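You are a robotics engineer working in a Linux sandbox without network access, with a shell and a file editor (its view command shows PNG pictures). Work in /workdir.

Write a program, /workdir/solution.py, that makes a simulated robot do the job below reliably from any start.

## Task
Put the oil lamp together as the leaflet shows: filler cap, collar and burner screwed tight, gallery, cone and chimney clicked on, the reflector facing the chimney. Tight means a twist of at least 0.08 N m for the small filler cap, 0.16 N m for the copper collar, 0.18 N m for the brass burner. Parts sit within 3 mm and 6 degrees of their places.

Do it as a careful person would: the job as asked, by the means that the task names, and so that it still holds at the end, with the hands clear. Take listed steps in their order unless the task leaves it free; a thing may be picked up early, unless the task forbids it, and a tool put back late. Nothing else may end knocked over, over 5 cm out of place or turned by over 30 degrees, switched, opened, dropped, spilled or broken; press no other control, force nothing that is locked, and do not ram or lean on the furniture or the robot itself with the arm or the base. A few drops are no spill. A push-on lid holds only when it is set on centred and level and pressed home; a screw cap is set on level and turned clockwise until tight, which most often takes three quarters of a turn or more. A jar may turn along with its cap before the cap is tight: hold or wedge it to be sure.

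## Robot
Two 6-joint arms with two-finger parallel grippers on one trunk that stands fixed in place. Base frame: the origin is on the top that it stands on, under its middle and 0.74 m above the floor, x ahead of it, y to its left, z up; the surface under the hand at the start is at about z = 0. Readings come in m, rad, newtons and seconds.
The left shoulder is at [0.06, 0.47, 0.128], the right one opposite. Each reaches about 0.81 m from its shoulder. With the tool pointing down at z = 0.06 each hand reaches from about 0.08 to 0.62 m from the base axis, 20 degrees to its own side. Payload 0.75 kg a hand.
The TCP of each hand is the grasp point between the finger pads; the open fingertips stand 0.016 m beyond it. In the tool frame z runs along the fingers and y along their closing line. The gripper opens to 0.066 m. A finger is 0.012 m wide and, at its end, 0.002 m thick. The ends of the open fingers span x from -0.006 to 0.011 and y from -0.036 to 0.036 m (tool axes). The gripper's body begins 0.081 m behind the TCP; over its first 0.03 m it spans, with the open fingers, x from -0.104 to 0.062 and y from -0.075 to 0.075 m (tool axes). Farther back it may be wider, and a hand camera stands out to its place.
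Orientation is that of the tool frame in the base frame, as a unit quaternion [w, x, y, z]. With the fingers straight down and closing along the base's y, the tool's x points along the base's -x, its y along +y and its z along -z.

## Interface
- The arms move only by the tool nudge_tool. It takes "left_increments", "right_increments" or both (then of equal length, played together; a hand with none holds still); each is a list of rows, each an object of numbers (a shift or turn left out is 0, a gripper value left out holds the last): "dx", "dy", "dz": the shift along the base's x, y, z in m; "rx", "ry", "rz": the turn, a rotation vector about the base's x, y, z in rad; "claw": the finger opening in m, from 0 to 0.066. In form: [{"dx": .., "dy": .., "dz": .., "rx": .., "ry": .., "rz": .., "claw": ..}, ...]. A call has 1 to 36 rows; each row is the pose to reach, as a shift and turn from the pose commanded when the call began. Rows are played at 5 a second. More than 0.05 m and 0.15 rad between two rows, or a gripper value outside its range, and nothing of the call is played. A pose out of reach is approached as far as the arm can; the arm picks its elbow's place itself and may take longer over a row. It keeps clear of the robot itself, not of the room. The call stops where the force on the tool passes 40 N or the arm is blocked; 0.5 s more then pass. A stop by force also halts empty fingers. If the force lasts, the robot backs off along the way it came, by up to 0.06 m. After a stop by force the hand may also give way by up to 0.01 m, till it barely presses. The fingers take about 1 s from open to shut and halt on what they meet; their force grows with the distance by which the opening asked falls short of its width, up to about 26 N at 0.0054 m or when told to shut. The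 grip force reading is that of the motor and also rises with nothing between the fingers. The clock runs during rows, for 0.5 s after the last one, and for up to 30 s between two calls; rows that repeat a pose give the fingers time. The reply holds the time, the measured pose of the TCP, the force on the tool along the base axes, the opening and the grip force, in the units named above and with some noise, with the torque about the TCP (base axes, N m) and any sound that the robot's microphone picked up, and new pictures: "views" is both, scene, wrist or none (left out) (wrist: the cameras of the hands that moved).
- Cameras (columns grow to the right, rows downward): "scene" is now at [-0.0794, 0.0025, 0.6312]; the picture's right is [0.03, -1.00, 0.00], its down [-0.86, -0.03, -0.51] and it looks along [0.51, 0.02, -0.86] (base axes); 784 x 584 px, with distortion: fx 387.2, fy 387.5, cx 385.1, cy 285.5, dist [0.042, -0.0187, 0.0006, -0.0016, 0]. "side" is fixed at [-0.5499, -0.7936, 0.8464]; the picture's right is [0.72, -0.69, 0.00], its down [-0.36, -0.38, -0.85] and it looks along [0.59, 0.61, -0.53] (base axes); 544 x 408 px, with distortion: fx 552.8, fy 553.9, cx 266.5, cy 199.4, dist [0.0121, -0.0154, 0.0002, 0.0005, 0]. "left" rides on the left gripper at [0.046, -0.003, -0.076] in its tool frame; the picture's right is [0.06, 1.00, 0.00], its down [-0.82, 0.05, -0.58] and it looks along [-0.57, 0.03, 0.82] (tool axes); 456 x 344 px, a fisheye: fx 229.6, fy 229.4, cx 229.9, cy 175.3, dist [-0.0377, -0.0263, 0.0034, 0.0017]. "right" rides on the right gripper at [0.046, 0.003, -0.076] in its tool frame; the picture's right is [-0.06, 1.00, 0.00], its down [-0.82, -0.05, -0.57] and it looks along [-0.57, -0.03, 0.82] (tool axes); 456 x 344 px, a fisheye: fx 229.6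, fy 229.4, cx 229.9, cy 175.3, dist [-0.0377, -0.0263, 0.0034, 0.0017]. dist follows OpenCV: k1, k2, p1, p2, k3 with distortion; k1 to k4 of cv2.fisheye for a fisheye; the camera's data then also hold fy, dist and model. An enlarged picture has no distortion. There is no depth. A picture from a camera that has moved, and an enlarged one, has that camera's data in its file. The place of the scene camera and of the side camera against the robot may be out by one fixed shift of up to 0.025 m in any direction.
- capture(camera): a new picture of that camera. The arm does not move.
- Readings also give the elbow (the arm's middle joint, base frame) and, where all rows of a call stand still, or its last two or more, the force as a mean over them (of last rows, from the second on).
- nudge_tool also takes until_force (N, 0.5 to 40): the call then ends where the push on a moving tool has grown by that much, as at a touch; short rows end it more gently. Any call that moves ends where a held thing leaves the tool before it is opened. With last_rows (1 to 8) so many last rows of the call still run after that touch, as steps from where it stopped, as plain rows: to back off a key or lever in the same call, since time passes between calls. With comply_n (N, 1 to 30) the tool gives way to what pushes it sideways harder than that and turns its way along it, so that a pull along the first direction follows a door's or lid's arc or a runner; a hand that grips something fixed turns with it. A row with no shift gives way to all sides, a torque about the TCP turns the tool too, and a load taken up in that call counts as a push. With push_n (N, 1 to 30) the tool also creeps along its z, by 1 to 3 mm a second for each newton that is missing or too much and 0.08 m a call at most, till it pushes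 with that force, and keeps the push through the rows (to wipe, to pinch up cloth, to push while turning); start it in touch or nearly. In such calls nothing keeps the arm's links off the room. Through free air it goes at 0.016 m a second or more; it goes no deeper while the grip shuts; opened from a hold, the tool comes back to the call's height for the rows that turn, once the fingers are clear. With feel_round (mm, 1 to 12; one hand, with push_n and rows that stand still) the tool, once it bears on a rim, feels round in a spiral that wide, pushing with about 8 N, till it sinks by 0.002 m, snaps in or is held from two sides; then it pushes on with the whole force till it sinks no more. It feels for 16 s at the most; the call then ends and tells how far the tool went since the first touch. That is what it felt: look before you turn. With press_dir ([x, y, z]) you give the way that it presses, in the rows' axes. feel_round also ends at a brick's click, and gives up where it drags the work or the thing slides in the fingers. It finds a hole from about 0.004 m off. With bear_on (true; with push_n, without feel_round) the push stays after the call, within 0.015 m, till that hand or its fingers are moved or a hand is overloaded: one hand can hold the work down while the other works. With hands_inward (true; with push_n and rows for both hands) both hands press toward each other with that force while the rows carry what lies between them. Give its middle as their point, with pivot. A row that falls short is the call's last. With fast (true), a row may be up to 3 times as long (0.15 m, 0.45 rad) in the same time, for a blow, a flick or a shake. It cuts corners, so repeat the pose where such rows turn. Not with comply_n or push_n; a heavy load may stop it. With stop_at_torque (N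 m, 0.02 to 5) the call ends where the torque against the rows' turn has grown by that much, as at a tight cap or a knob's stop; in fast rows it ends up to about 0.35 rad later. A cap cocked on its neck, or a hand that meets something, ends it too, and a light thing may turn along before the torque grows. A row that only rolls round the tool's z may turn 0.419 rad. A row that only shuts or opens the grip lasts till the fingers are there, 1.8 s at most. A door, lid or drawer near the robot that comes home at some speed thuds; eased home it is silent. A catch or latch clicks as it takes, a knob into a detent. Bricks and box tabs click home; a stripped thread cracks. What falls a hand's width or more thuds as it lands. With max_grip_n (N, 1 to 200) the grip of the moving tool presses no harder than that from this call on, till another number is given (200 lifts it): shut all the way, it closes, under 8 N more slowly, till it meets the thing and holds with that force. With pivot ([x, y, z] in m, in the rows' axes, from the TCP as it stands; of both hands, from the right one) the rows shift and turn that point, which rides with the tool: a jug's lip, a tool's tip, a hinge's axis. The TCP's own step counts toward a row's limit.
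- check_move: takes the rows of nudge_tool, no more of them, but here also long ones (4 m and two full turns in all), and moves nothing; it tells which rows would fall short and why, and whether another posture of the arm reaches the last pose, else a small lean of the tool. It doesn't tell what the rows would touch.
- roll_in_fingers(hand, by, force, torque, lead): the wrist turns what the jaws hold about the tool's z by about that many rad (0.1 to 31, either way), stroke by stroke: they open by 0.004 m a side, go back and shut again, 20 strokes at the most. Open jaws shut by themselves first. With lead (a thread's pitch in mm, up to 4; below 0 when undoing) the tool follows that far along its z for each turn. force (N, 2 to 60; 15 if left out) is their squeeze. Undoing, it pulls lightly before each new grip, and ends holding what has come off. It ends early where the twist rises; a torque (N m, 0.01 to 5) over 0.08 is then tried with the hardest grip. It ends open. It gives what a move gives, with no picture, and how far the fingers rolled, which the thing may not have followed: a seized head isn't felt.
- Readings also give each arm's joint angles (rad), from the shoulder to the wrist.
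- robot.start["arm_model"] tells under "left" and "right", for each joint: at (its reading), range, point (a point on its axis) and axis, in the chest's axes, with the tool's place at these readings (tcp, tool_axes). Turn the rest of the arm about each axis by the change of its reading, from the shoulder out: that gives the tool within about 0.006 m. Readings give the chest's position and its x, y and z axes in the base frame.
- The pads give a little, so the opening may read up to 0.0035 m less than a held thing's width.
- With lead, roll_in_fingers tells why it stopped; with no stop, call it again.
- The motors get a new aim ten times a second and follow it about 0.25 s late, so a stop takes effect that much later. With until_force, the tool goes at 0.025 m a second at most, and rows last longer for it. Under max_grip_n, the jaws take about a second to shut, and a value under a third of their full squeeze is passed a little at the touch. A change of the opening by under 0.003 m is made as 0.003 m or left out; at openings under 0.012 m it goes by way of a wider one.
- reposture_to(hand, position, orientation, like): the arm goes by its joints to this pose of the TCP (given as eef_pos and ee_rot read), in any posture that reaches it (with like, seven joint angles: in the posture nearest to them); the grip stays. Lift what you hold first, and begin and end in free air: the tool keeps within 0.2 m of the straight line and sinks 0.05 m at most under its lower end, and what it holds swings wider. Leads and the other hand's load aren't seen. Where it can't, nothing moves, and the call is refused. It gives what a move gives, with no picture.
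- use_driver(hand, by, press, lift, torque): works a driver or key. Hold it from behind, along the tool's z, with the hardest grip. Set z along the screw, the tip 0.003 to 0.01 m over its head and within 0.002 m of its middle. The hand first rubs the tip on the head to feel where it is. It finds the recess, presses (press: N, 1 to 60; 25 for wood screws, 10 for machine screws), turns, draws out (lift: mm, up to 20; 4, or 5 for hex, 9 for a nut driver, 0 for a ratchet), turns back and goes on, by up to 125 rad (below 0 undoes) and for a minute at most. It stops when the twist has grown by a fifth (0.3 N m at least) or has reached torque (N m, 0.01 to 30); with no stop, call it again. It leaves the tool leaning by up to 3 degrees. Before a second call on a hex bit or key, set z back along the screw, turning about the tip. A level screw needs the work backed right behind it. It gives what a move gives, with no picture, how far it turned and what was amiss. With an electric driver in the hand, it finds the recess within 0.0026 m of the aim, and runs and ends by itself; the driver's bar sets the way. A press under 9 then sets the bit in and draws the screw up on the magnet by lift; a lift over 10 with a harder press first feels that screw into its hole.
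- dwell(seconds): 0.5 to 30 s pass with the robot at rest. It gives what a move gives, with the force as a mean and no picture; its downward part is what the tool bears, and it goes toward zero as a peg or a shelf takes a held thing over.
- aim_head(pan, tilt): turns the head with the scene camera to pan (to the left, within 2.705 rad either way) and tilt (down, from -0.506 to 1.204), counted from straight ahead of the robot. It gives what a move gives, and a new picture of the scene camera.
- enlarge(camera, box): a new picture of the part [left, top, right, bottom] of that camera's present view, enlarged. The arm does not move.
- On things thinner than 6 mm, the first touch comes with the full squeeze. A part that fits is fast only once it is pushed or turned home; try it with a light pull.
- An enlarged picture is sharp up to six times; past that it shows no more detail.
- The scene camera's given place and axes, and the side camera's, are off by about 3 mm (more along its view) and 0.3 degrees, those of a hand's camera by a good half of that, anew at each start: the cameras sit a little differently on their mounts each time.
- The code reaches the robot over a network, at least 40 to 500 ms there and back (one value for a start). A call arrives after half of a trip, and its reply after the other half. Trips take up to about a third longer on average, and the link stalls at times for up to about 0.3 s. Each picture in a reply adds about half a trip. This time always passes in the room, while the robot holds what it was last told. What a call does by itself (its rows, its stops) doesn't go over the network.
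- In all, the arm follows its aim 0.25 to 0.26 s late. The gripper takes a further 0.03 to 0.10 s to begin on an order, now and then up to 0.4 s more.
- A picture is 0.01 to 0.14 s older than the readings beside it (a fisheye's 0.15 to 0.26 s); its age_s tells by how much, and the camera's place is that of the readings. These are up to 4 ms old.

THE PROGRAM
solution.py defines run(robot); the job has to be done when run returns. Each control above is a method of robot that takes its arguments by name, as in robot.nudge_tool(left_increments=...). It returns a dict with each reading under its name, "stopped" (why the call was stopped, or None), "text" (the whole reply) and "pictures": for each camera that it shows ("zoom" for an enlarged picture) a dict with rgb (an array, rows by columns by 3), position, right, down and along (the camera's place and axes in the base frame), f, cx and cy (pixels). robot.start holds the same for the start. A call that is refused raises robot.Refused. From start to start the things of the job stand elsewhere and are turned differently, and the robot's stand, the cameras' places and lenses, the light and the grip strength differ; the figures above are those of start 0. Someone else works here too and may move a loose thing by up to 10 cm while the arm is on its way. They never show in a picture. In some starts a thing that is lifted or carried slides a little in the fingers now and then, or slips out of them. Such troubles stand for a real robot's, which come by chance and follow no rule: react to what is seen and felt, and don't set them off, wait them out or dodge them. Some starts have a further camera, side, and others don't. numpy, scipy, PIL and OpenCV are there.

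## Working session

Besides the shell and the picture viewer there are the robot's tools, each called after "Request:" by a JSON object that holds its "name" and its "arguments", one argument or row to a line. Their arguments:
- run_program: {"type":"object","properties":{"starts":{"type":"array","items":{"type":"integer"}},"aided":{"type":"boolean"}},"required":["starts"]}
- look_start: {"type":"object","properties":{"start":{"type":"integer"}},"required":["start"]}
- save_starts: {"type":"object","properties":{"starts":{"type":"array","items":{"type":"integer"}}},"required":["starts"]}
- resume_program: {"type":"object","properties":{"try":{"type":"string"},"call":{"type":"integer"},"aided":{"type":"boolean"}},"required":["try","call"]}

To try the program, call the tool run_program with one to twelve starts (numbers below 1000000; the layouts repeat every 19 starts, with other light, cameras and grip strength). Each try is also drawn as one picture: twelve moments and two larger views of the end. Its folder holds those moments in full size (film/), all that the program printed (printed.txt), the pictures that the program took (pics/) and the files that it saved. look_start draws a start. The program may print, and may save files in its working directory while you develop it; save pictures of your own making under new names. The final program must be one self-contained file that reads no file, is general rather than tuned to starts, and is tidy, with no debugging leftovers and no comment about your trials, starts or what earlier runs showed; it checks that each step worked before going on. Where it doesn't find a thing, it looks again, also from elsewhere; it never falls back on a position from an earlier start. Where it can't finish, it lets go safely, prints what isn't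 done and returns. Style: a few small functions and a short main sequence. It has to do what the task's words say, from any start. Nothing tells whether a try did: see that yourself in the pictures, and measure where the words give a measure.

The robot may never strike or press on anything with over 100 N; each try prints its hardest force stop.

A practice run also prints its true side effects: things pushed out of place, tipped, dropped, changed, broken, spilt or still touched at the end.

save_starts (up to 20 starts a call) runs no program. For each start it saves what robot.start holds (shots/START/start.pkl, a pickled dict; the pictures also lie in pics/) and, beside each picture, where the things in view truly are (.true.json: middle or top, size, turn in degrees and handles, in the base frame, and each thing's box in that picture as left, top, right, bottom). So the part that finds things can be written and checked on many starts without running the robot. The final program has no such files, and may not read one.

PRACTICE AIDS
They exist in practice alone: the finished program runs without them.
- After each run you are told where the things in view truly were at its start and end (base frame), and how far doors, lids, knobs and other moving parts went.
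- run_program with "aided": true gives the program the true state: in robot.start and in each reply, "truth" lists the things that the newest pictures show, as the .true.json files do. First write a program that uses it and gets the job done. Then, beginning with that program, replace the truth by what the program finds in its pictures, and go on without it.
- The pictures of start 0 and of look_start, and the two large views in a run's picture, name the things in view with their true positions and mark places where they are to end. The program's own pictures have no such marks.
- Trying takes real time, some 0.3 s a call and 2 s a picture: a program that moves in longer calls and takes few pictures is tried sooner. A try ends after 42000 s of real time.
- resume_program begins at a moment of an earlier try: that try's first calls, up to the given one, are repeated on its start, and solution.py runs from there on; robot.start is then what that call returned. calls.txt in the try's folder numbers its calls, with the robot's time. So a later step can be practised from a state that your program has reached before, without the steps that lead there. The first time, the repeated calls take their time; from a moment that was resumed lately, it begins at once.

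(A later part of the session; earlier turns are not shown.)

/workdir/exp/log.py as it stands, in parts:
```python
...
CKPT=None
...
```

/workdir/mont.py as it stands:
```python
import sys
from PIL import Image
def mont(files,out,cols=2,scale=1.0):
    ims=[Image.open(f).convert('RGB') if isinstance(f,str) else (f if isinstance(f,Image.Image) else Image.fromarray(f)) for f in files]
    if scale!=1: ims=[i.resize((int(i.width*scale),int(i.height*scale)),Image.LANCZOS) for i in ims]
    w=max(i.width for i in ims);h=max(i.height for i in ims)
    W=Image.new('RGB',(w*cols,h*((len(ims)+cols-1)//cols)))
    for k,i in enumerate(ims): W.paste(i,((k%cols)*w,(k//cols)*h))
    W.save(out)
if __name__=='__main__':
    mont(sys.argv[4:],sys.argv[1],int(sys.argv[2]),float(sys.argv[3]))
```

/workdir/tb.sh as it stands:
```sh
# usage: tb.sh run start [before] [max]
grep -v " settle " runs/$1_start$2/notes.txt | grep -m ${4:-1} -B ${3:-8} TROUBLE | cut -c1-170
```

```bash
cd /workdir; grep -v " settle " runs/048_start9/notes.txt | sed -n '/PICK chimney/,/CKPT chimney/p' | grep -v " seen \|lamp left\|lamp right" | cut -c1-330 | head -70
```

```text
#618 PICK chimney right 65.0
#620 locate chimney 0.6327 [-1.11  1.8   0.77 -0.84 -0.55  0.01]
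#622 locate chimney 0.5314 [-0.44  0.64  1.16 -0.09 -0.06 -0.06]
#624 at grasp [0.87 1.62 0.64] [ 0.2 -1.   1.7]
#625 grip chimney 0.0382
#632   part 0.6218 moved [17.2   2.63 28.36 -0.07 16.18 -1.42] on lamp [-26.52 -20.75 148.97] 16.7412
#638   part 0.6 moved [ 0.9   2.53 -0.98 -0.26 -0.57 -0.61] on lamp [ -1.01   2.3  134.1 ] 0.9659
#643   part 0.648 moved [ 0.56  0.04 -0.44 -0.09  0.08 -0.02] on lamp [  0.38  -0.16 134.51] 0.3858
#644    lower 124.5027 [  0.24  -0.8  123.58] [4.7 9.3 0.6]
#645    lower 114.5 [ -0.24  -0.85 115.51] [3.5 8.  0.4]
#653   part 0.6384 moved [ 0.65 -0.09  0.45  0.05  0.31  0.09] on lamp [ -0.82   0.62 110.27] 0.7709
#661   part 0.6197 moved [ 0.15 -0.01  0.3  -0.01  0.12  0.02] on lamp [  0.38   0.71 110.98] 0.1144
#662    lower 102.2412 [  0.35  -0.66 105.35] [4.1 7.7 1.5]
#663    lower 93.5 [  0.35  -1.32 105.27] [3.2 5.7 6.1]
#667   part 0.6133 moved [ 0.53  0.06 -0.25 -0.11  0.16 -0.01] on lamp [  0.3   -1.5  105.43] 1.0429
#675   part 0.5855 moved [ 0.05 -0.18  0.76 -0.11  0.15  0.31] on lamp [ -0.65  -0.83 110.  ] 0.1668
#683   part 0.6036 moved [ 0.09  0.26 -0.21 -0.18  0.06 -0.11] on lamp [  0.     0.4  108.95] 0.3813
#684 !! {'the right tool went since the first touch': [-0.0073, 0.0033, 0.0006]}
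#684 FEEL time_s: 1471.3 | left_eef_pos: [0.2922, 0.233, 0.1657] | left_ee_rot: [0.035, 0.901, 0.386, -0.194] | left_force: [-2.0, 1.1, 0.5] | left_mean force: [-2.16, 1.65, -0.21] | left_moment: [0.04, 0.05, -0.04] | left_opening: 0.066 | left_grip_force: 0.1 | left_joint angles: [0.579, 0.017, 0.0, 1.815, 0.365, 1.48, -1.819] 
#686    lower 93.5 [ -3.67  -2.11 104.39] [2.4 7.4 6.1]
#690   part 0.5598 moved [-4.58  0.41 -5.17 -0.21 -2.92 -0.08] on lamp [  0.73   2.98 105.27] 4.1983
#696   part 0.6401 moved [ 0.59 -0.26  1.28 -0.05  0.48  0.28] on lamp [  0.12  -1.51 109.19] 0.5371
#702   part 0.5385 moved [-0.36  1.95 -2.71 -0.28 -3.45 -0.23] on lamp [  0.13   2.31 109.81] 3.4131
#708   part 0.5763 moved [ 1.04 -2.27  3.73  0.15  3.94  0.45] on lamp [ -1.07  -3.63 109.54] 3.9259
#709    lower 101.5186 [ -2.24  -1.37 106.28] [2.7 5.9 0.3]
#710    lower 93.5 [ -1.82  -1.33 103.94] [3.5 5.5 5. ]
#714   part 0.6018 moved [-0.52  0.42 -0.17 -0.13 -0.19 -0.1 ] on lamp [ -1.82  -0.94 104.06] 4.0695
#722   part 0.638 moved [ 0.77  0.22  0.38 -0.02  0.47 -0.22] on lamp [ -0.34  -0.73 107.51] 0.6573
#727   part 0.6227 moved [ 0.37 -0.06  0.06  0.06  0.13 -0.  ] on lamp [ -0.22  -0.73 109.55] 0.3505
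#728 !! {'the right tool went since the first touch': [-0.0006, -0.0018, -0.0017]}
#728 FEEL time_s: 1546.4 | left_eef_pos: [0.2923, 0.2329, 0.1657] | left_ee_rot: [0.035, 0.901, 0.386, -0.194] | left_force: [-2.1, 1.7, -0.8] | left_mean force: [-2.02, 1.58, -0.24] | left_moment: [0.1, 0.04, -0.04] | left_opening: 0.066 | left_grip_force: 0.0 | left_joint angles: [0.581, 0.017, 0.0, 1.815, 0.365, 1.48, -1.819]
#730    lower 93.5 [ -4.59  -2.35 104.  ] [2.1 6.7 5.2]
#734   part 0.5996 moved [-5.11 -0.36 -6.4  -0.05 -3.45  0.37] on lamp [  1.75   2.71 104.66] 4.0099
#739   part 0.6712 moved [ 0.32  0.17  0.72 -0.06  0.29 -0.12] on lamp [ -0.77   0.37 109.76] 0.2773
#747   part 0.6704 moved [ 0.07  0.04  0.04  0.    0.05 -0.01] on lamp [ -0.21  -0.1  110.31] 0.1814
#748    lower 101.9027 [ -0.24  -0.91 103.82] [2.4 7.3 0.5]
#749    lower 93.5 [ -1.23  -1.45 103.91] [3.4 6.2 6. ]
#753   part 0.5682 moved [-0.5  -0.28 -0.65  0.06 -0.38  0.11] on lamp [ -0.01  -0.86 104.27] 0.5423
#760   part 0.618 moved [-0.35  0.17 -0.17 -0.05 -0.16 -0.08] on lamp [  0.37  -0.   108.65] 0.1442
#761 !! {'stopped': 'stopped in row 2 (right hand): it sank and bears again, or is held from two sides; the commanded pose is no
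#761 FEEL time_s: 1606.9 | left_eef_pos: [0.2924, 0.2321, 0.1654] | left_ee_rot: [0.037, 0.902, 0.384, -0.193] | left_force: [-0.6, -0.1, 0.5] | left_mean force: [-1.12, 1.1, 0.27] | left_moment: [0.01, -0.07, 0.01] | left_opening: 0.066 | left_grip_force: 0.1 | left_joint angles: [0.581, 0.017, 0.0, 1.813, 0.365, 1.477, -1.82] 
#763    lower 93.5 [ -8.9   -5.51 102.84] [1.7 7.7 4.1]
#767   part 0.5342 moved [-6.02 -1.58 -8.61 -0.03 -4.66  0.78] on lamp [  0.02   0.27 103.17] 3.8674
#767 TROUBLE chimney the chimney does not go in
#777 missing []
#783   part 0.7126 moved [-0.32 -1.49 -1.05  0.3  -0.28  0.54] on lamp [  3.23  -3.2  156.26] 0.1234
#791   part 0.739 moved [-0.42 -1.88 -0.71  0.39 -0.31  0.64] on lamp [  1.68  -1.12 135.26] 0.3422
#796   part 0.7014 moved [-0.11 -0.31  0.46  0.37  0.07 -0.07] on lamp [  0.36  -1.05 134.33] 0.3003
#797    lower 124.4167 [ -0.64  -0.78 124.13] [0.9 0.8 1.4]
#798    lower 114.5 [ -0.87  -0.71 115.57] [0.5 0.2 0.4]
#806   part 0.6696 moved [-0.73  0.18 -0.05  0.09 -0.22 -0.15] on lamp [  1.55   0.76 107.64] 0.2663
#812   part 0.6756 moved [-0.23 -0.26  0.17  0.17 -0.03 -0.01] on lamp [ -0.03  -0.14 110.47] 0.3598
#813    lower 101.9855 [ -1.92  -1.   104.69] [0.2 0.7 4.3]
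#814    lower 93.5 [ -6.37  -2.51 104.87] [ 0.9  1.3 10.5]
#818   part 0.5243 moved [-3.79 -0.62 -5.84 -0.28 -3.84  0.35] on lamp [  0.48  -0.77 104.28] 2.0153
#826   part 0.6822 moved [-0.25  0.2   0.45 -0.08  0.09 -0.01] on lamp [ -2.21   0.18 107.44] 0.191
#834   part 0.6869 moved [-0.25  0.52 -0.89 -0.16 -0.31 -0.15] on lamp [  0.22   0.14 110.91] 0.6326
#835 !! {'the right tool went since the first touch': [-0.0019, 0.0024, 0.0003]}
#835 FEEL time_s: 1760.9 | left_eef_pos: [0.1997, 0.261, 0.1407] | left_ee_rot: [0.072, 0.761, 0.578, -0.284] | left_force: [0.1, -0.6, 2.4] | left_mean force: [0.88, -0.03, 1.66] | left_moment: [0.05, 0.06, -0.06] | left_opening: 0.066 | left_grip_force: 0.0 | left_joint angles: [0.524, -0.293, 0.0, 2.3, 0.614, 1.293, -1.539] |
#837    lower 93.5 [ -7.26  -1.43 103.38] [ 2.2  1.9 11.6]
#841   part 0.6194 moved [-1.07 -0.5  -4.11  0.81 -0.41  0.61] on lamp [ -3.2   -0.28 103.55] 1.9023
#849   part 0.6182 moved [ 0.43  1.23  2.04 -0.89  0.32 -0.87] on lamp [ -2.49   0.34 109.34] 1.164
#854   part 0.6018 moved [-0.26  0.1  -0.27 -0.47 -0.13  0.17] on lamp [ -0.25   0.21 110.2 ] 0.2431
#855    lower 101.8524 [ -1.53   0.61 103.95] [0.6 1.3 2.2]
#856    lower 93.5 [ -3.77   0.52 103.7 ] [1.3 0.1 9.1]
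#860   part 0.6131 moved [-0.53 -0.22 -0.81 -0.36 -0.42  0.26] on lamp [ -3.02   0.2  103.67] 0.7717
#868   part 0.6562 moved [ 0.41  0.78  0.87 -0.38  0.47 -0.14] on lamp [ -0.84   1.8  108.52] 0.4201
#876   part 0.6719 moved [ 0.02  0.14 -0.28 -0.27 -0.08  0.09] on lamp [  0.62  -0.42 109.93] 0.1456
#877 !! {'the right tool went since the first touch': [-0.0015, 0.0032, 0.0]}
#877 FEEL time_s: 1848.2 | left_eef_pos: [0.1996, 0.2611, 0.1406] | left_ee_rot: [0.072, 0.761, 0.578, -0.285] | left_force: [0.6, 0.2, 1.2] | left_mean force: [0.76, 0.01, 1.61] | left_moment: [0.03, 0.01, -0.08] | left_opening: 0.066 | left_grip_force: 0.1 | left_joint angles: [0.524, -0.293, 0.0, 2.3, 0.614, 1.293, -1.539] | 
```

```bash
cd /workdir && cat > ins.sh <<'E'
# usage: ins.sh run start part   (compact insertion history)
sed -n "/PICK $3/,/CKPT $3/p" runs/$1_start$2/notes.txt | awk '/ part /{s=$0; sub(/.*on lamp/,"",s); last=$1" m"$3" "s; if(f){print "      ->",last; f=0}} / lower /{if(!f && $3<105){print "before",last}; l=$0; if($3<105) f=1} /FEEL/{print $1,"FEEL"} /TROUBLE|snap|press slant/{print substr($0,1,100)}' | tr -s ' '
E
for s in 9 22 26 31 33; do echo == $s; sh ins.sh 048 $s chimney | tail -n 22 | paste -sd' ' | sed 's/before/\n/g'; done
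```

```text
== 9
 -> #767 m0.5342 [ 0.02 0.27 103.17] 3.8674 #767 TROUBLE chimney the chimney does not go in 
 #812 m0.6756 [ -0.03 -0.14 110.47] 0.3598  -> #818 m0.5243 [ 0.48 -0.77 104.28] 2.0153 #835 FEEL 
 #834 m0.6869 [ 0.22 0.14 110.91] 0.6326  -> #841 m0.6194 [ -3.2 -0.28 103.55] 1.9023 
 #854 m0.6018 [ -0.25 0.21 110.2 ] 0.2431  -> #860 m0.6131 [ -3.02 0.2 103.67] 0.7717 #877 FEEL 
 #876 m0.6719 [ 0.62 -0.42 109.93] 0.1456  -> #883 m0.6993 [ -1.25 1.13 103.87] 0.9535 
 #906 m0.7016 [ -0.57 0.52 109.8 ] 2.2189  -> #912 m0.6946 [ -0.87 0.85 104.41] 0.3111 #929 FEEL 
 #928 m0.7506 [ -0.4 -0.49 110.54] 0.2947  -> #935 m0.6319 [ -4.56 0.06 104.13] 2.5207 #935 TROUBLE chimney the chimney does not go in 
 #968 m0.6559 [ 0.43 -0.54 109.22] 0.2694  -> #974 m0.6308 [ 0.03 -1.14 96.24] 0.6101 #979 press slant 0.0 #990 !! {'heard': 'snap'}
== 22

 #647 m0.6587 [ 0.22 0.39 109.36] 0.114  -> #653 m0.6547 [ -1.19 0.66 104.88] 1.0933 #661 FEEL 
 #660 m0.6817 [ 0.16 0.19 109.18] 0.2397  -> #667 m0.6906 [ -1.04 2.09 105.05] 1.4756 
 #686 m0.7288 [ 3.05 -1.23 108.68] 1.4654  -> #692 m0.7554 [ 0.02 -0.04 96.09] 1.3346 #697 press slant 0.0 #709 !! {'heard': 'snap'}
== 26
 -> #933 m0.6931 [ 0.04 -0.47 105.62] 0.3837 #950 FEEL 
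 #949 m0.5642 [ -0.07 -0.42 109.55] 0.32  -> #956 m0.6779 [ -1.84 2.62 106.96] 5.094 #956 TROUBLE chimney the chimney does not go in 
 #1002 m0.5225 [ -0.18 -0.48 109.45] 1.4359 #1006 TROUBLE chimney the lamp is not where it was  -> #1022 m0.6213 [ 7.21 -1.34 154.42] 1.7772 
 #1053 m0.5811 [ -2.72 3.28 112.57] 3.432  -> #1059 m0.5247 [ -0.89 -1.45 106.01] 1.8192 #1068 FEEL 
 #1067 m0.5976 [ 0.05 0.36 109.45] 1.015  -> #1074 m0.7054 [ -1.23 1.15 101.9 ] 6.3475 
 #1100 m0.6303 [ -0.03 -0.32 110.6 ] 0.5646  -> #1106 m0.5958 [ 0.16 1.21 105.72] 1.6414 #1115 FEEL 
 #1114 m0.6237 [ -0.1 -0.75 107.24] 0.5673  -> #1121 m0.6069 [ 2.78 -1.14 103.62] 2.0258 
 #1144 m0.6237 [ 1.56 -1.69 109.47] 3.0039  -> #1150 m0.555 [ 1.48 -0.46 100. ] 2.5953 #1155 press slant 20.0 #1167 !! {'heard': 'snap'}
== 31
 -> #840 m0.6041 [ -0.93 0.56 104.81] 0.4852 #854 FEEL 
 #853 m0.6905 [ -0.21 -0.02 109.33] 0.9099  -> #860 m0.6379 [ -3.76 -1.3 105.21] 2.1234 
 #873 m0.6838 [ 0.08 -0.73 108.6 ] 0.5377  -> #879 m0.5792 [ -0.34 0.12 104.88] 0.2418 #888 FEEL 
 #887 m0.6785 [ -0.53 -0.36 109.9 ] 0.4346  -> #894 m0.617 [ 4.4 0.04 104.08] 2.4213 #894 TROUBLE chimney the chimney does not go in 
 #931 m0.6791 [ -0.29 -0.6 109.33] 0.0301  -> #937 m0.7319 [ -1.7 1.27 104.11] 1.2891 #946 FEEL 
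 #945 m0.7341 [ -0.5 -0. 109.06] 0.209  -> #952 m0.7563 [ -4.55 0.01 104.28] 2.7893 
 #965 m0.756 [ -0.64 -0.19 110.31] 0.2757  -> #971 m0.7227 [ -1.78 1.24 104.22] 1.5047 #984 FEEL 
 #983 m0.7756 [ -0.36 -0.26 109.73] 0.2303  -> #990 m0.6959 [ 1.28 -0.18 96.96] 1.6308 #995 press slant 20.0 #1008 !! {'heard': 'snap'}
== 33

 #752 m0.5751 [ 0.38 0.32 109.66] 0.1814  -> #758 m0.5363 [ 0.9 -0.69 105.67] 2.2482 #772 FEEL 
 #771 m0.5615 [ -0.54 -0.53 110.59] 0.2356  -> #778 m0.4936 [ -1.99 -1.88 106.51] 3.5396 
 #791 m0.5653 [ 0.41 -0.02 108.61] 0.2362  -> #797 m0.5491 [ 0.42 0.61 105.88] 0.7542 #813 FEEL 
 #812 m0.5422 [ -0.45 -0.31 110.23] 0.3976  -> #819 m0.5399 [ -1.02 -4.63 105.74] 1.3869 
 #841 m0.5328 [ -0.44 -0.07 109.63] 0.106  -> #847 m0.676 [-0.38 0.2 98.11] 0.9466 #852 press slant 20.0 #865 !! {'heard': 'snap'}
```

View /workdir/runs/048_start9/k753_watch.jpg

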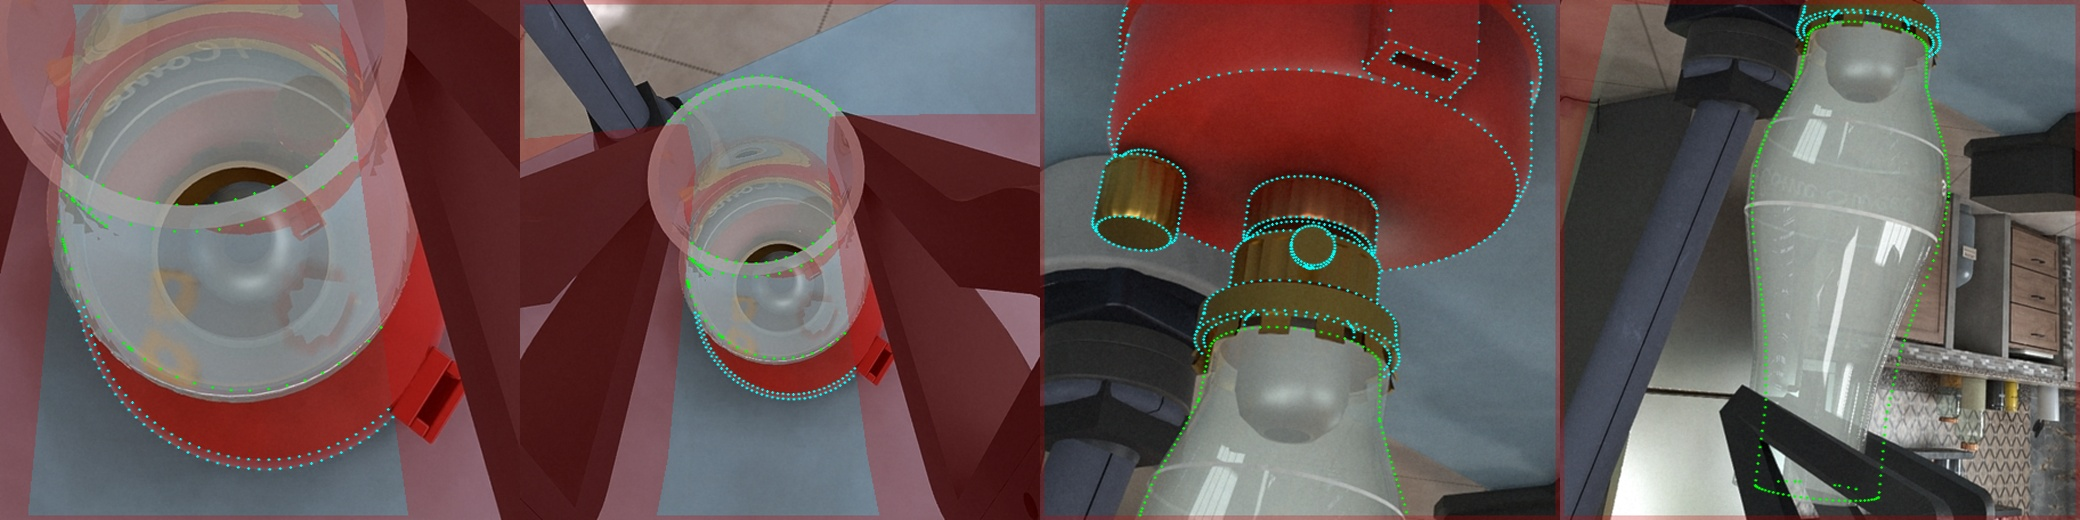

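```bash
cd /workdir && for s in 0 4 6 8; do echo == $s $(grep "PICK chimney" runs/042_start$s/notes.txt); sh ins.sh 042 $s chimney | tail -n 12 | paste -sd' ' | sed 's/before/\n/g'; done; for p in cap collar wick burner gallery cone reflector; do echo -n "$p watches: "; for r in 042_start0 042_start4 042_start6 042_start8 048_start9 048_start22 048_start26 048_start31 048_start33 048_start37; do echo -n "$(sed -n "/PICK $p/,/CKPT $p/p" runs/$r/notes.txt | grep -c ' part ') "; done; echo; done;  sh tb.sh 048 37 6 3;  sh tb.sh 048 33 12 2; sh tb.sh 048 26 6 1
```

```text
== 0 #662 PICK chimney right 65.0

 #711 m0.6779 [ -1.1 -0.07 108.42] 0.1753  -> #716 m0.6241 [ -1.05 -0.41 104.74] 0.749 
 #740 m0.6805 [ -0.09 0.9 110.48] 0.2172  -> #746 m0.6684 [-0.32 -0.44 96.54] 0.3866 #752 press slant 10.0 #767 !! {'heard': 'snap'}
== 4 #636 PICK chimney right 65.0

 #683 m0.59 [ 0.58 -0.02 109.23] 0.1037  -> #689 m0.6464 [ -1.86 -1.01 103.61] 1.0071 
 #711 m0.6698 [ -0.35 -0.06 109.25] 0.123  -> #717 m0.6019 [ -1.73 -0.9 106.55] 1.0833 
 #730 m0.7368 [ -0.14 -0.16 110.12] 0.3449  -> #736 m0.6777 [-1.27 0.38 96.12] 0.7098 #742 press slant 10.0 #753 !! {'heard': 'snap'}
== 6 #611 PICK chimney right 65.0

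 #646 m0.4923 [ 0.15 -0.74 110.02] 0.2995  -> #652 m0.4791 [ -4.76 0.94 104.61] 1.0967 
 #671 m0.669 [ 0.07 0.22 109.39] 0.0517  -> #677 m0.738 [-1.08 -0.9 96.21] 0.3245 #683 press slant 0.0 #695 !! {'heard': 'snap'}
== 8 #624 PICK chimney right 65.0

 #668 m0.6767 [ -0.05 -0.32 108.11] 0.4079  -> #673 m0.531 [ -2.61 -1.71 104.74] 0.61 
 #686 m0.7661 [ 0.67 0.34 107.99] 0.9255  -> #691 m0.5808 [ 0.18 -1.2 102.4 ] 2.1367 
 #716 m0.7218 [ -0.64 0.02 110.62] 0.2623  -> #722 m0.704 [ -0.72 0.65 103.94] 0.92 
 #729 m0.694 [ -0.53 -0.31 109.64] 0.7119  -> #735 m0.6067 [ -2.32 -0.95 104.72] 1.6182 
 #740 m0.6489 [ -0.57 0.44 108.42] 0.1718  -> #745 m0.7268 [ 0.13 -0.53 96.48] 0.3507 #751 press slant 0.0 #764 !! {'heard': 'snap'}
cap watches: 4 4 4 4 4 4 4 5 4 5 
collar watches: 5 6 4 4 4 4 6 4 7 4 
wick watches: 7 5 4 4 5 5 6 6 6 5 
burner watches: 5 5 4 4 5 4 4 4 8 4 
gallery watches: 5 4 4 5 5 4 6 4 4 4 
cone watches: 4 4 4 8 5 4 4 4 4 4 
reflector watches: 10 6 4 5 4 4 4 4 0 0 
#454 locate burner 0.894 [ 0.05 -0.16 -0.01  0.01  0.07 -0.06]
#456 at grasp [ 0.51  0.04 -0.62] [ 0.2 -0.6  2. ]
#457 grip burner 0.0388
#459 !! {'stopped': 'stopped in row 21 (left hand): the torque grew by the amount asked; the commanded pose is now the measured 
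#459 twisted p [195.9   32.07  86.82] F [-1.6  1.1  0.5] M [-0.22 -0.04 -0.08] op 0.0381 q6 -0.031
#465 locate burner 0.8149 [ 0.18 -1.88  1.33 -0.09 -0.25  6.69]
#465 TROUBLE burner the left arm does not reach a pose
--
#495 locate burner 0.8478 [-0.15  0.08 -0.07  0.15 -0.02 -0.08]
#499 at grasp [ 0.59  0.27 -0.08] [ 0.8 -0.5  2.2]
#500 grip burner 0.0428
#501 pressed p [195.32  31.49  90.47] F [ 0.72 -2.99 13.9 ] M [0.1  0.18 0.07] op 0.0428 q6 2.679
#502 twisted p [200.16  35.05  86.29] F [0.1 1.3 5.7] M [-0.18 -0.55  0.31] op 0.0384 q6 2.005
#508 locate burner 0.4625 [-3.88 -1.06  0.19 -0.18  0.84 20.63]
#508 TROUBLE burner the left arm does not reach a pose
--
#668 PICK chimney right 65.0
#670 locate chimney 0.8757 [ 0.9   1.2  -0.49 -0.09  0.23  0.26]
#672 locate chimney 0.8954 [-0.45  0.53 -0.64 -0.    0.02  0.11]
#674 at grasp [-0.45 -0.25 -1.02] [-0.4 -0.3  1.6]
#675 grip chimney 0.0394
#680   lamp right 0.0 [0. 0. 0. 0. 0. 0.]
#680 TROUBLE chimney the lamp is not where it was
#865 24 p [291.81  14.9  200.45] F [ 2.25 -3.25 24.11] M [0.01 0.11 0.02] op 0.0526 q6 0.040
#872   seen fount 0.7815 True [295.62   7.95   0.41] -41.1345 0.0961 [375]
#873   seen holder 0.7804 True [407.41 239.84   0.02] -85.1703 0.2043 [163]
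#873 missing []
#874 in place chimney 0.6898 [-1.93 -0.24  2.29 -0.02 -0.09  0.02]
#874 CKPT chimney
#874 PICK reflector left 61.0723
#876 locate reflector 0.7122 [-0.16 -0.06  0.04 -0.    0.06 -0.08]
#879 locate reflector 0.7129 [-0.27 -0.23  0.01 -0.1   0.09 -0.04]
#881 at grasp [-0.16  0.27 -0.16] [-3.7  1.3  0.7]
#882 grip reflector 0.0046
#888   lamp left 0.0 [0. 0. 0. 0. 0. 0.]
#888 TROUBLE reflector the lamp is not where it was
#897   seen fount 0.7815 True [295.62   7.96   0.41] -41.1437 0.095 [375]
#898   seen holder 0.5665 True [410.52 239.72  -0.01] -83.1248 0.0177 [39]
#898 missing []
#899 !! {'stopped': 'stopped in row 13 (left hand): the held thing left the tool; the commanded pose is now the measured one', '
#899 TROUBLE reflector the left hand was stopped: stopped in row 13 (left hand): the held thing left the tool; the commanded pose is now the measured one
#390   seen cone 0.9435 True [ 465.25 -138.37    0.09] 0.0018 0.0611 [67]
#390 missing []
#391 in place wick 0.8765 [ 0.28 -0.03 -0.02  0.08 -0.61 -0.74]
#391 CKPT wick
#391 PICK burner right 0.0
#393 locate burner 0.1919 [10.11 13.99 -0.51 -0.28 -0.19 57.1 ]
#393 TROUBLE burner the burner is not where it was
```

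```bash
cd /workdir && grep -v " settle " runs/048_start37/notes.txt | sed -n '/PICK burner/,/CKPT burner/p' | grep -v " seen \|lamp left\|lamp right\| part \|lower" | cut -c1-130; grep -v " settle " runs/048_start22/notes.txt | sed -n '/PICK burner/,/CKPT burner/p' | grep  "grip\|twisted\|pressed\|SEAT" | cut -c1-130
```

```text
#373 PICK burner right 0.0
#375 locate burner 0.895 [ 0.7   0.92 -0.06 -0.33  0.17 -0.4 ]
#377 locate burner 0.8533 [ 0.15  0.26  0.02 -0.14 -0.16 -0.36]
#379 at grasp [-0.35 -0.76  0.23] [0.  0.2 1.8]
#380 grip burner 0.0428
#408 locate burner 0.8358 [-0.52 -0.91 -0.94  0.15 -0.16  0.2 ]
#410 locate burner 0.8328 [ 0.15 -0.04 -0.08 -0.27 -0.13  0.11]
#412 at grasp [-0.84  0.38 -0.1 ] [ 0.1 -0.3  2.5]
#413 grip burner 0.0388
#416 twisted p [199.49  30.49  91.49] F [ 0.8 -1.   0.5] M [-0.29 -0.01  0.03] op 0.0384 q6 -2.922
#422 locate burner 0.9437 [-0.86  0.46  0.42 -0.21  0.02 -7.36]
#424 locate burner 0.9248 [0.23 0.39 0.09 0.04 0.06 0.  ]
#426 at grasp [0.38 0.97 0.73] [-0.1 -1.   1.4]
#427 grip burner 0.0428
#429 twisted p [196.13  29.58  91.88] F [-0.4 -1.8  0.2] M [ 0.07 -0.15  0.03] op 0.0428 q6 -2.923
#436 locate burner 0.8904 [-0.19 -0.11  0.41 -0.06 -0.44 -0.37]
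#438 locate burner 0.8742 [ 0.27 -0.    0.16 -0.   -0.21  0.02]
#441 at grasp [ 1.12 -0.24 -0.36] [ 1.  -0.7  1.6]
#442 grip burner 0.0401
#445 twisted p [195.25  30.54  91.75] F [0.1 0.5 5.2] M [0.05 0.21 0.08] op 0.0398 q6 -2.916
#452 locate burner 0.8812 [-0.38 -0.34 -0.01 -0.04 -0.46 -5.59]
#454 locate burner 0.894 [ 0.05 -0.16 -0.01  0.01  0.07 -0.06]
#456 at grasp [ 0.51  0.04 -0.62] [ 0.2 -0.6  2. ]
#457 grip burner 0.0388
#459 !! {'stopped': 'stopped in row 21 (left hand): the torque grew by the amount asked; the commanded pose is now the measured 
#459 twisted p [195.9   32.07  86.82] F [-1.6  1.1  0.5] M [-0.22 -0.04 -0.08] op 0.0381 q6 -0.031
#465 locate burner 0.8149 [ 0.18 -1.88  1.33 -0.09 -0.25  6.69]
#465 TROUBLE burner the left arm does not reach a pose
#477 missing []
#478 in place burner 0.9111 [-0.03 -0.12 -0.48 -0.11  0.39  1.23]
#480 locate burner 0.8693 [-0.22 -0.5   0.41  0.16 -0.5   0.2 ]
#482 locate burner 0.843 [ 0.47 -0.44 -0.32 -0.03 -0.03  0.21]
#484 at grasp [ 0.19 -0.   -0.05] [-0.4 -0.3  2.2]
#485 grip burner 0.0415
#487 !! {'stopped': 'stopped in row 2 (left hand): the torque grew by the amount asked; the commanded pose is now the measured o
#487 twisted p [195.88  31.27  88.62] F [ 1.2 -1.5  1.1] M [-0.04 -0.01 -0.08] op 0.0415 q6 2.670
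#493 locate burner 0.9039 [-0.1   0.34 -0.08 -0.08 -0.23  0.23]
#495 locate burner 0.8478 [-0.15  0.08 -0.07  0.15 -0.02 -0.08]
#499 at grasp [ 0.59  0.27 -0.08] [ 0.8 -0.5  2.2]
#500 grip burner 0.0428
#501 pressed p [195.32  31.49  90.47] F [ 0.72 -2.99 13.9 ] M [0.1  0.18 0.07] op 0.0428 q6 2.679
#502 twisted p [200.16  35.05  86.29] F [0.1 1.3 5.7] M [-0.18 -0.55  0.31] op 0.0384 q6 2.005
#508 locate burner 0.4625 [-3.88 -1.06  0.19 -0.18  0.84 20.63]
#508 TROUBLE burner the left arm does not reach a pose
#520 missing []
#521 in place burner 0.8868 [ -0.21  -0.07  -0.17  -0.06   0.43 -15.6 ]
#523 locate burner 0.8415 [ 0.8   0.3  -0.32  0.26 -0.44  0.47]
#525 locate burner 0.8226 [-0.64 -0.84  0.07 -0.24 -0.08 -0.07]
#527 at grasp [ 0.79  0.35 -1.37] [ 0.3 -0.8  1.4]
#528 grip burner 0.0405
#530 !! {'stopped': 'stopped in row 2 (left hand): the torque grew by the amount asked; the commanded pose is now the measured o
#530 twisted p [197.42  31.92  90.67] F [ 0.  -0.6 -4.4] M [-0.04 -0.02 -0.04] op 0.0398 q6 2.632
#536 locate burner 0.8338 [-0.5   0.35 -0.18 -0.07 -0.25 -5.24]
#538 locate burner 0.8445 [-0.13 -0.25  0.74 -0.04 -0.03 -0.08]
#540 at grasp [-0.53  0.61  0.08] [ 0.7 -1.4  1.5]
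#541 grip burner 0.0405
#542 pressed p [197.24  31.    90.58] F [ 0.16 -0.21  9.59] M [ 0.   -0.03  0.04] op 0.0405 q6 2.557
#543 !! {'stopped': 'stopped in row 4 (left hand): the torque grew by the amount asked; the commanded pose is now the measured o
#543 twisted p [197.21  30.96  90.53] F [ 1.1 -2.6  3.1] M [ 0.03 -0.06 -0.01] op 0.0405 q6 2.548
#548 locate burner 0.8364 [-0.31  0.36 -0.73 -0.12 -0.21 -0.88]
#549 locate fount 0.8451 [ 0.29 -0.83 -0.3   0.33 -0.21  2.26]
#549 SEAT burner -0.4576 -0.8828
#557 missing []
#558 in place burner 0.8931 [  0.11  -0.09  -0.72  -0.16   0.31 -23.3 ]
#558 CKPT burner
#414 grip burner 0.0405
#445 grip burner 0.0405
#448 twisted p [184.74 -29.8   93.25] F [ 0.4 -1.6 -0.7] M [0.13 0.11 0.03] op 0.0403 q6 2.932
#459 grip burner 0.0428
#461 twisted p [184.81 -30.34  92.91] F [-0.1  0.   8. ] M [0.02 0.12 0.08] op 0.0428 q6 2.927
#473 grip burner 0.041
#476 twisted p [184.65 -29.42  92.31] F [ 0.8 -1.9  3.5] M [ 0.12 -0.21  0.02] op 0.0405 q6 2.923
#488 grip burner 0.0408
#490 twisted p [185.61 -30.14  90.08] F [-0.7 -1.7 -0.2] M [ 0.12  0.08 -0.15] op 0.04 q6 -0.063
#501 grip burner 0.0408
#502 pressed p [185.84 -29.32  90.95] F [-0.25 -1.75 10.4 ] M [ 0.01  0.11 -0.01] op 0.0408 q6 -3.054
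#503 twisted p [186.16 -29.25  90.94] F [0.8 1.  0.8] M [-0.02  0.13 -0.1 ] op 0.0408 q6 -2.838
#509 SEAT burner 0.1377 -1.3327
```

```bash
cd /workdir && ls runs/048_start33/k8[7-9]* runs/048_start33/k9* | tr '\n' ' '; python mont.py /tmp/m.png 3 0.75 runs/048_start37/k454_locate.jpg runs/048_start37/k465_locate.jpg runs/048_start37/k508_locate.jpg runs/048_start33/k879_locate.jpg runs/048_start33/k898* $(ls runs/048_start33/k9*seen.jpg | head -1) 2>&1 | tail -1;  python mont.py /tmp/m2.png 2 0.6 runs/048_start37/k680_watch.jpg runs/048_start33/k888_watch.jpg
```

```text
runs/048_start33/k874_confirm.jpg runs/048_start33/k876_locate.jpg runs/048_start33/k879_locate.jpg runs/048_start33/k888_watch.jpg runs/048_start33/k907_confirm.jpg runs/048_start33/k908_seen.jpg runs/048_start33/k909_seen.jpg runs/048_start33/k910_seen.jpg runs/048_start33/k912_confirm.jpg runs/048_start33/k913_seen.jpg runs/048_start33/k914_seen.jpg runs/048_start33/k915_seen.jpg runs/048_start33/k916_confirm.jpg runs/048_start33/k919_confirm.jpg runs/048_start33/k920_seen.jpg runs/048_start33/k921_seen.jpg runs/048_start33/k922_seen.jpg runs/048_start33/k925_confirm.jpg runs/048_start33/k926_seen.jpg runs/048_start33/k927_seen.jpg runs/048_start33/k928_seen.jpg runs/048_start33/k933_confirm.jpg runs/048_start33/k934_seen.jpg runs/048_start33/k942_confirm.jpg runs/048_start33/k943_seen.jpg runs/048_start33/k944_seen.jpg runs/048_start33/k945_seen.jpg runs/048_start33/k947_confirm.jpg runs/048_start33/k948_seen.jpg runs/048_start33/k949_seen.jpg runs/048_start33/k950_seen.jpg runs/048_start33/k951_confirm.jpg runs/048_start33/k954_confirm.jpg runs/048_start33/k957_confirm.jpg runs/048_start33/k958_seen.jpg FileNotFoundError: [Errno 2] No such file or directory: 'runs/048_start33/k898*'
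```

```bash
cd /workdir && python mont.py /tmp/m.png 3 0.75 runs/048_start37/k454_locate.jpg runs/048_start37/k465_locate.jpg runs/048_start37/k508_locate.jpg runs/048_start33/k879_locate.jpg runs/048_start33/k908_seen.jpg runs/048_start33/k934_seen.jpg; grep -v " settle " runs/048_start33/notes.txt | awk -F'[# ]' '$2>=899' | cut -c1-140 | head -60
```

```text
#899 !! {'stopped': 'stopped in row 13 (left hand): the held thing left the tool; the commanded pose is now the measured one', '
#899 TROUBLE reflector the left hand was stopped: stopped in row 13 (left hand): the held thing left the tool; the commanded pose is now the
#905   seen fount 0.7825 True [295.61   7.95   0.42] -41.1259 0.0974 [376]
#906   seen holder 0.5494 True [410.52 239.73  -0.01] -83.1126 0.0234 [35]
#907 in place reflector 0.0607 [ 0.15 -0.58 -0.11  0.54  0.18 14.82]
#908   seen reflector 0.4041 True [273.66 233.64   1.64] -12.8211 90.1573 [1, -24]
#909   seen reflector 0.3776 True [412.62 287.5    1.84] 52.6033 90.0638 [-4, -27]
#910   seen reflector 0.3276 True [239.42 486.2    1.83] -150.5589 89.9169 [-17, -37]
#910 missing ['reflector']
#912 in place reflector 0.0607 [ 0.13 -0.54 -0.1   0.55  0.18 15.  ]
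#913   seen reflector 0.3959 True [273.56 233.27   1.69] -12.7818 90.1077 [-1, -25]
#914   seen reflector 0.3827 True [412.5  287.35   1.84] 52.5357 90.0606 [-3, -25]
#915   seen reflector 0.3219 True [222.56 474.94   1.82] -141.9142 89.914 [-18, -32]
#916 in place reflector 0.0909 [ 0.03 -0.52 -0.22  0.21 -0.03 -2.59]
#919 in place reflector 0.2755 [-0.3  -0.25 -0.37  0.02 -0.21  4.2 ]
#920   seen reflector 0.3971 True [ 157.36 -487.8     1.98] 41.1825 89.137 [-1, -2]
#921   seen reflector 0.4338 True [  -3.1  -405.88    0.3 ] -111.6426 89.986 [7, 6]
#922   seen reflector 0.3857 True [ 111.37 -585.13    1.99] -17.1099 90.8488 [-3, -8]
#925 in place reflector 0.0875 [-0.28  0.06 -2.16  0.03 -0.25  5.06]
#926   seen reflector 0.3 True [-43.26 298.25  14.53] -6.1842 90.0118 [-27, -17]
#927   seen reflector 0.2803 True [-94.42  34.35  12.96] 163.8181 89.3308 [-21, -19]
#928   seen reflector 0.2925 True [-87.98 199.62   3.63] -154.1759 90.4896 [-16, -22]
#933 in place reflector 0.1707 [-1.11  0.32  1.06 -0.26 -0.49 -0.16]
#934   seen reflector 0.6167 True [-57.07 118.62   0.7 ] -152.377 91.0896 [49, 41]
#936 TROUBLE reflector no hand can take the reflector
#940   seen fount 0.7734 True [295.62   7.95   0.4 ] -41.1296 0.0903 [367]
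#941   seen holder 0.5579 True [410.51 239.73  -0.02] -83.1345 0.0246 [37]
#942 in place reflector 0.0607 [ 0.15 -0.58 -0.12  0.53  0.17 14.89]
#943   seen reflector 0.4163 True [273.71 234.23   1.61] -12.9746 90.1816 [4, -21]
#944   seen reflector 0.3827 True [412.66 287.53   1.84] 52.6503 90.0603 [-3, -25]
#945   seen reflector 0.3305 True [222.8  475.12   1.82] -142.0494 89.9158 [-16, -36]
#945 missing ['reflector']
#947 in place reflector 0.0607 [ 0.15 -0.59 -0.12  0.54  0.18 14.71]
#948   seen reflector 0.3959 True [273.68 233.9    1.63] -12.881 90.1793 [-1, -25]
#949   seen reflector 0.3929 True [412.68 287.58   1.84] 52.6619 90.0607 [-1, -25]
#950   seen reflector 0.2646 True [253.46 496.61  10.35] 25.5835 89.9225 [-35, -35]
#951 in place reflector 0.0979 [-0.01 -0.7  -0.53  0.24 -0.08 -1.23]
#954 in place reflector 0.4146 [-0.73 -0.25  0.15 -0.05 -0.3   3.64]
#957 in place reflector 0.1463 [ 0.12 -0.33  1.43  0.28  0.11  2.69]
#958   seen reflector 0.6933 True [ 474.75 -707.32   -1.11] 60.1335 89.6169 [66, 57]
#960 TROUBLE reflector no hand can take the reflector
```

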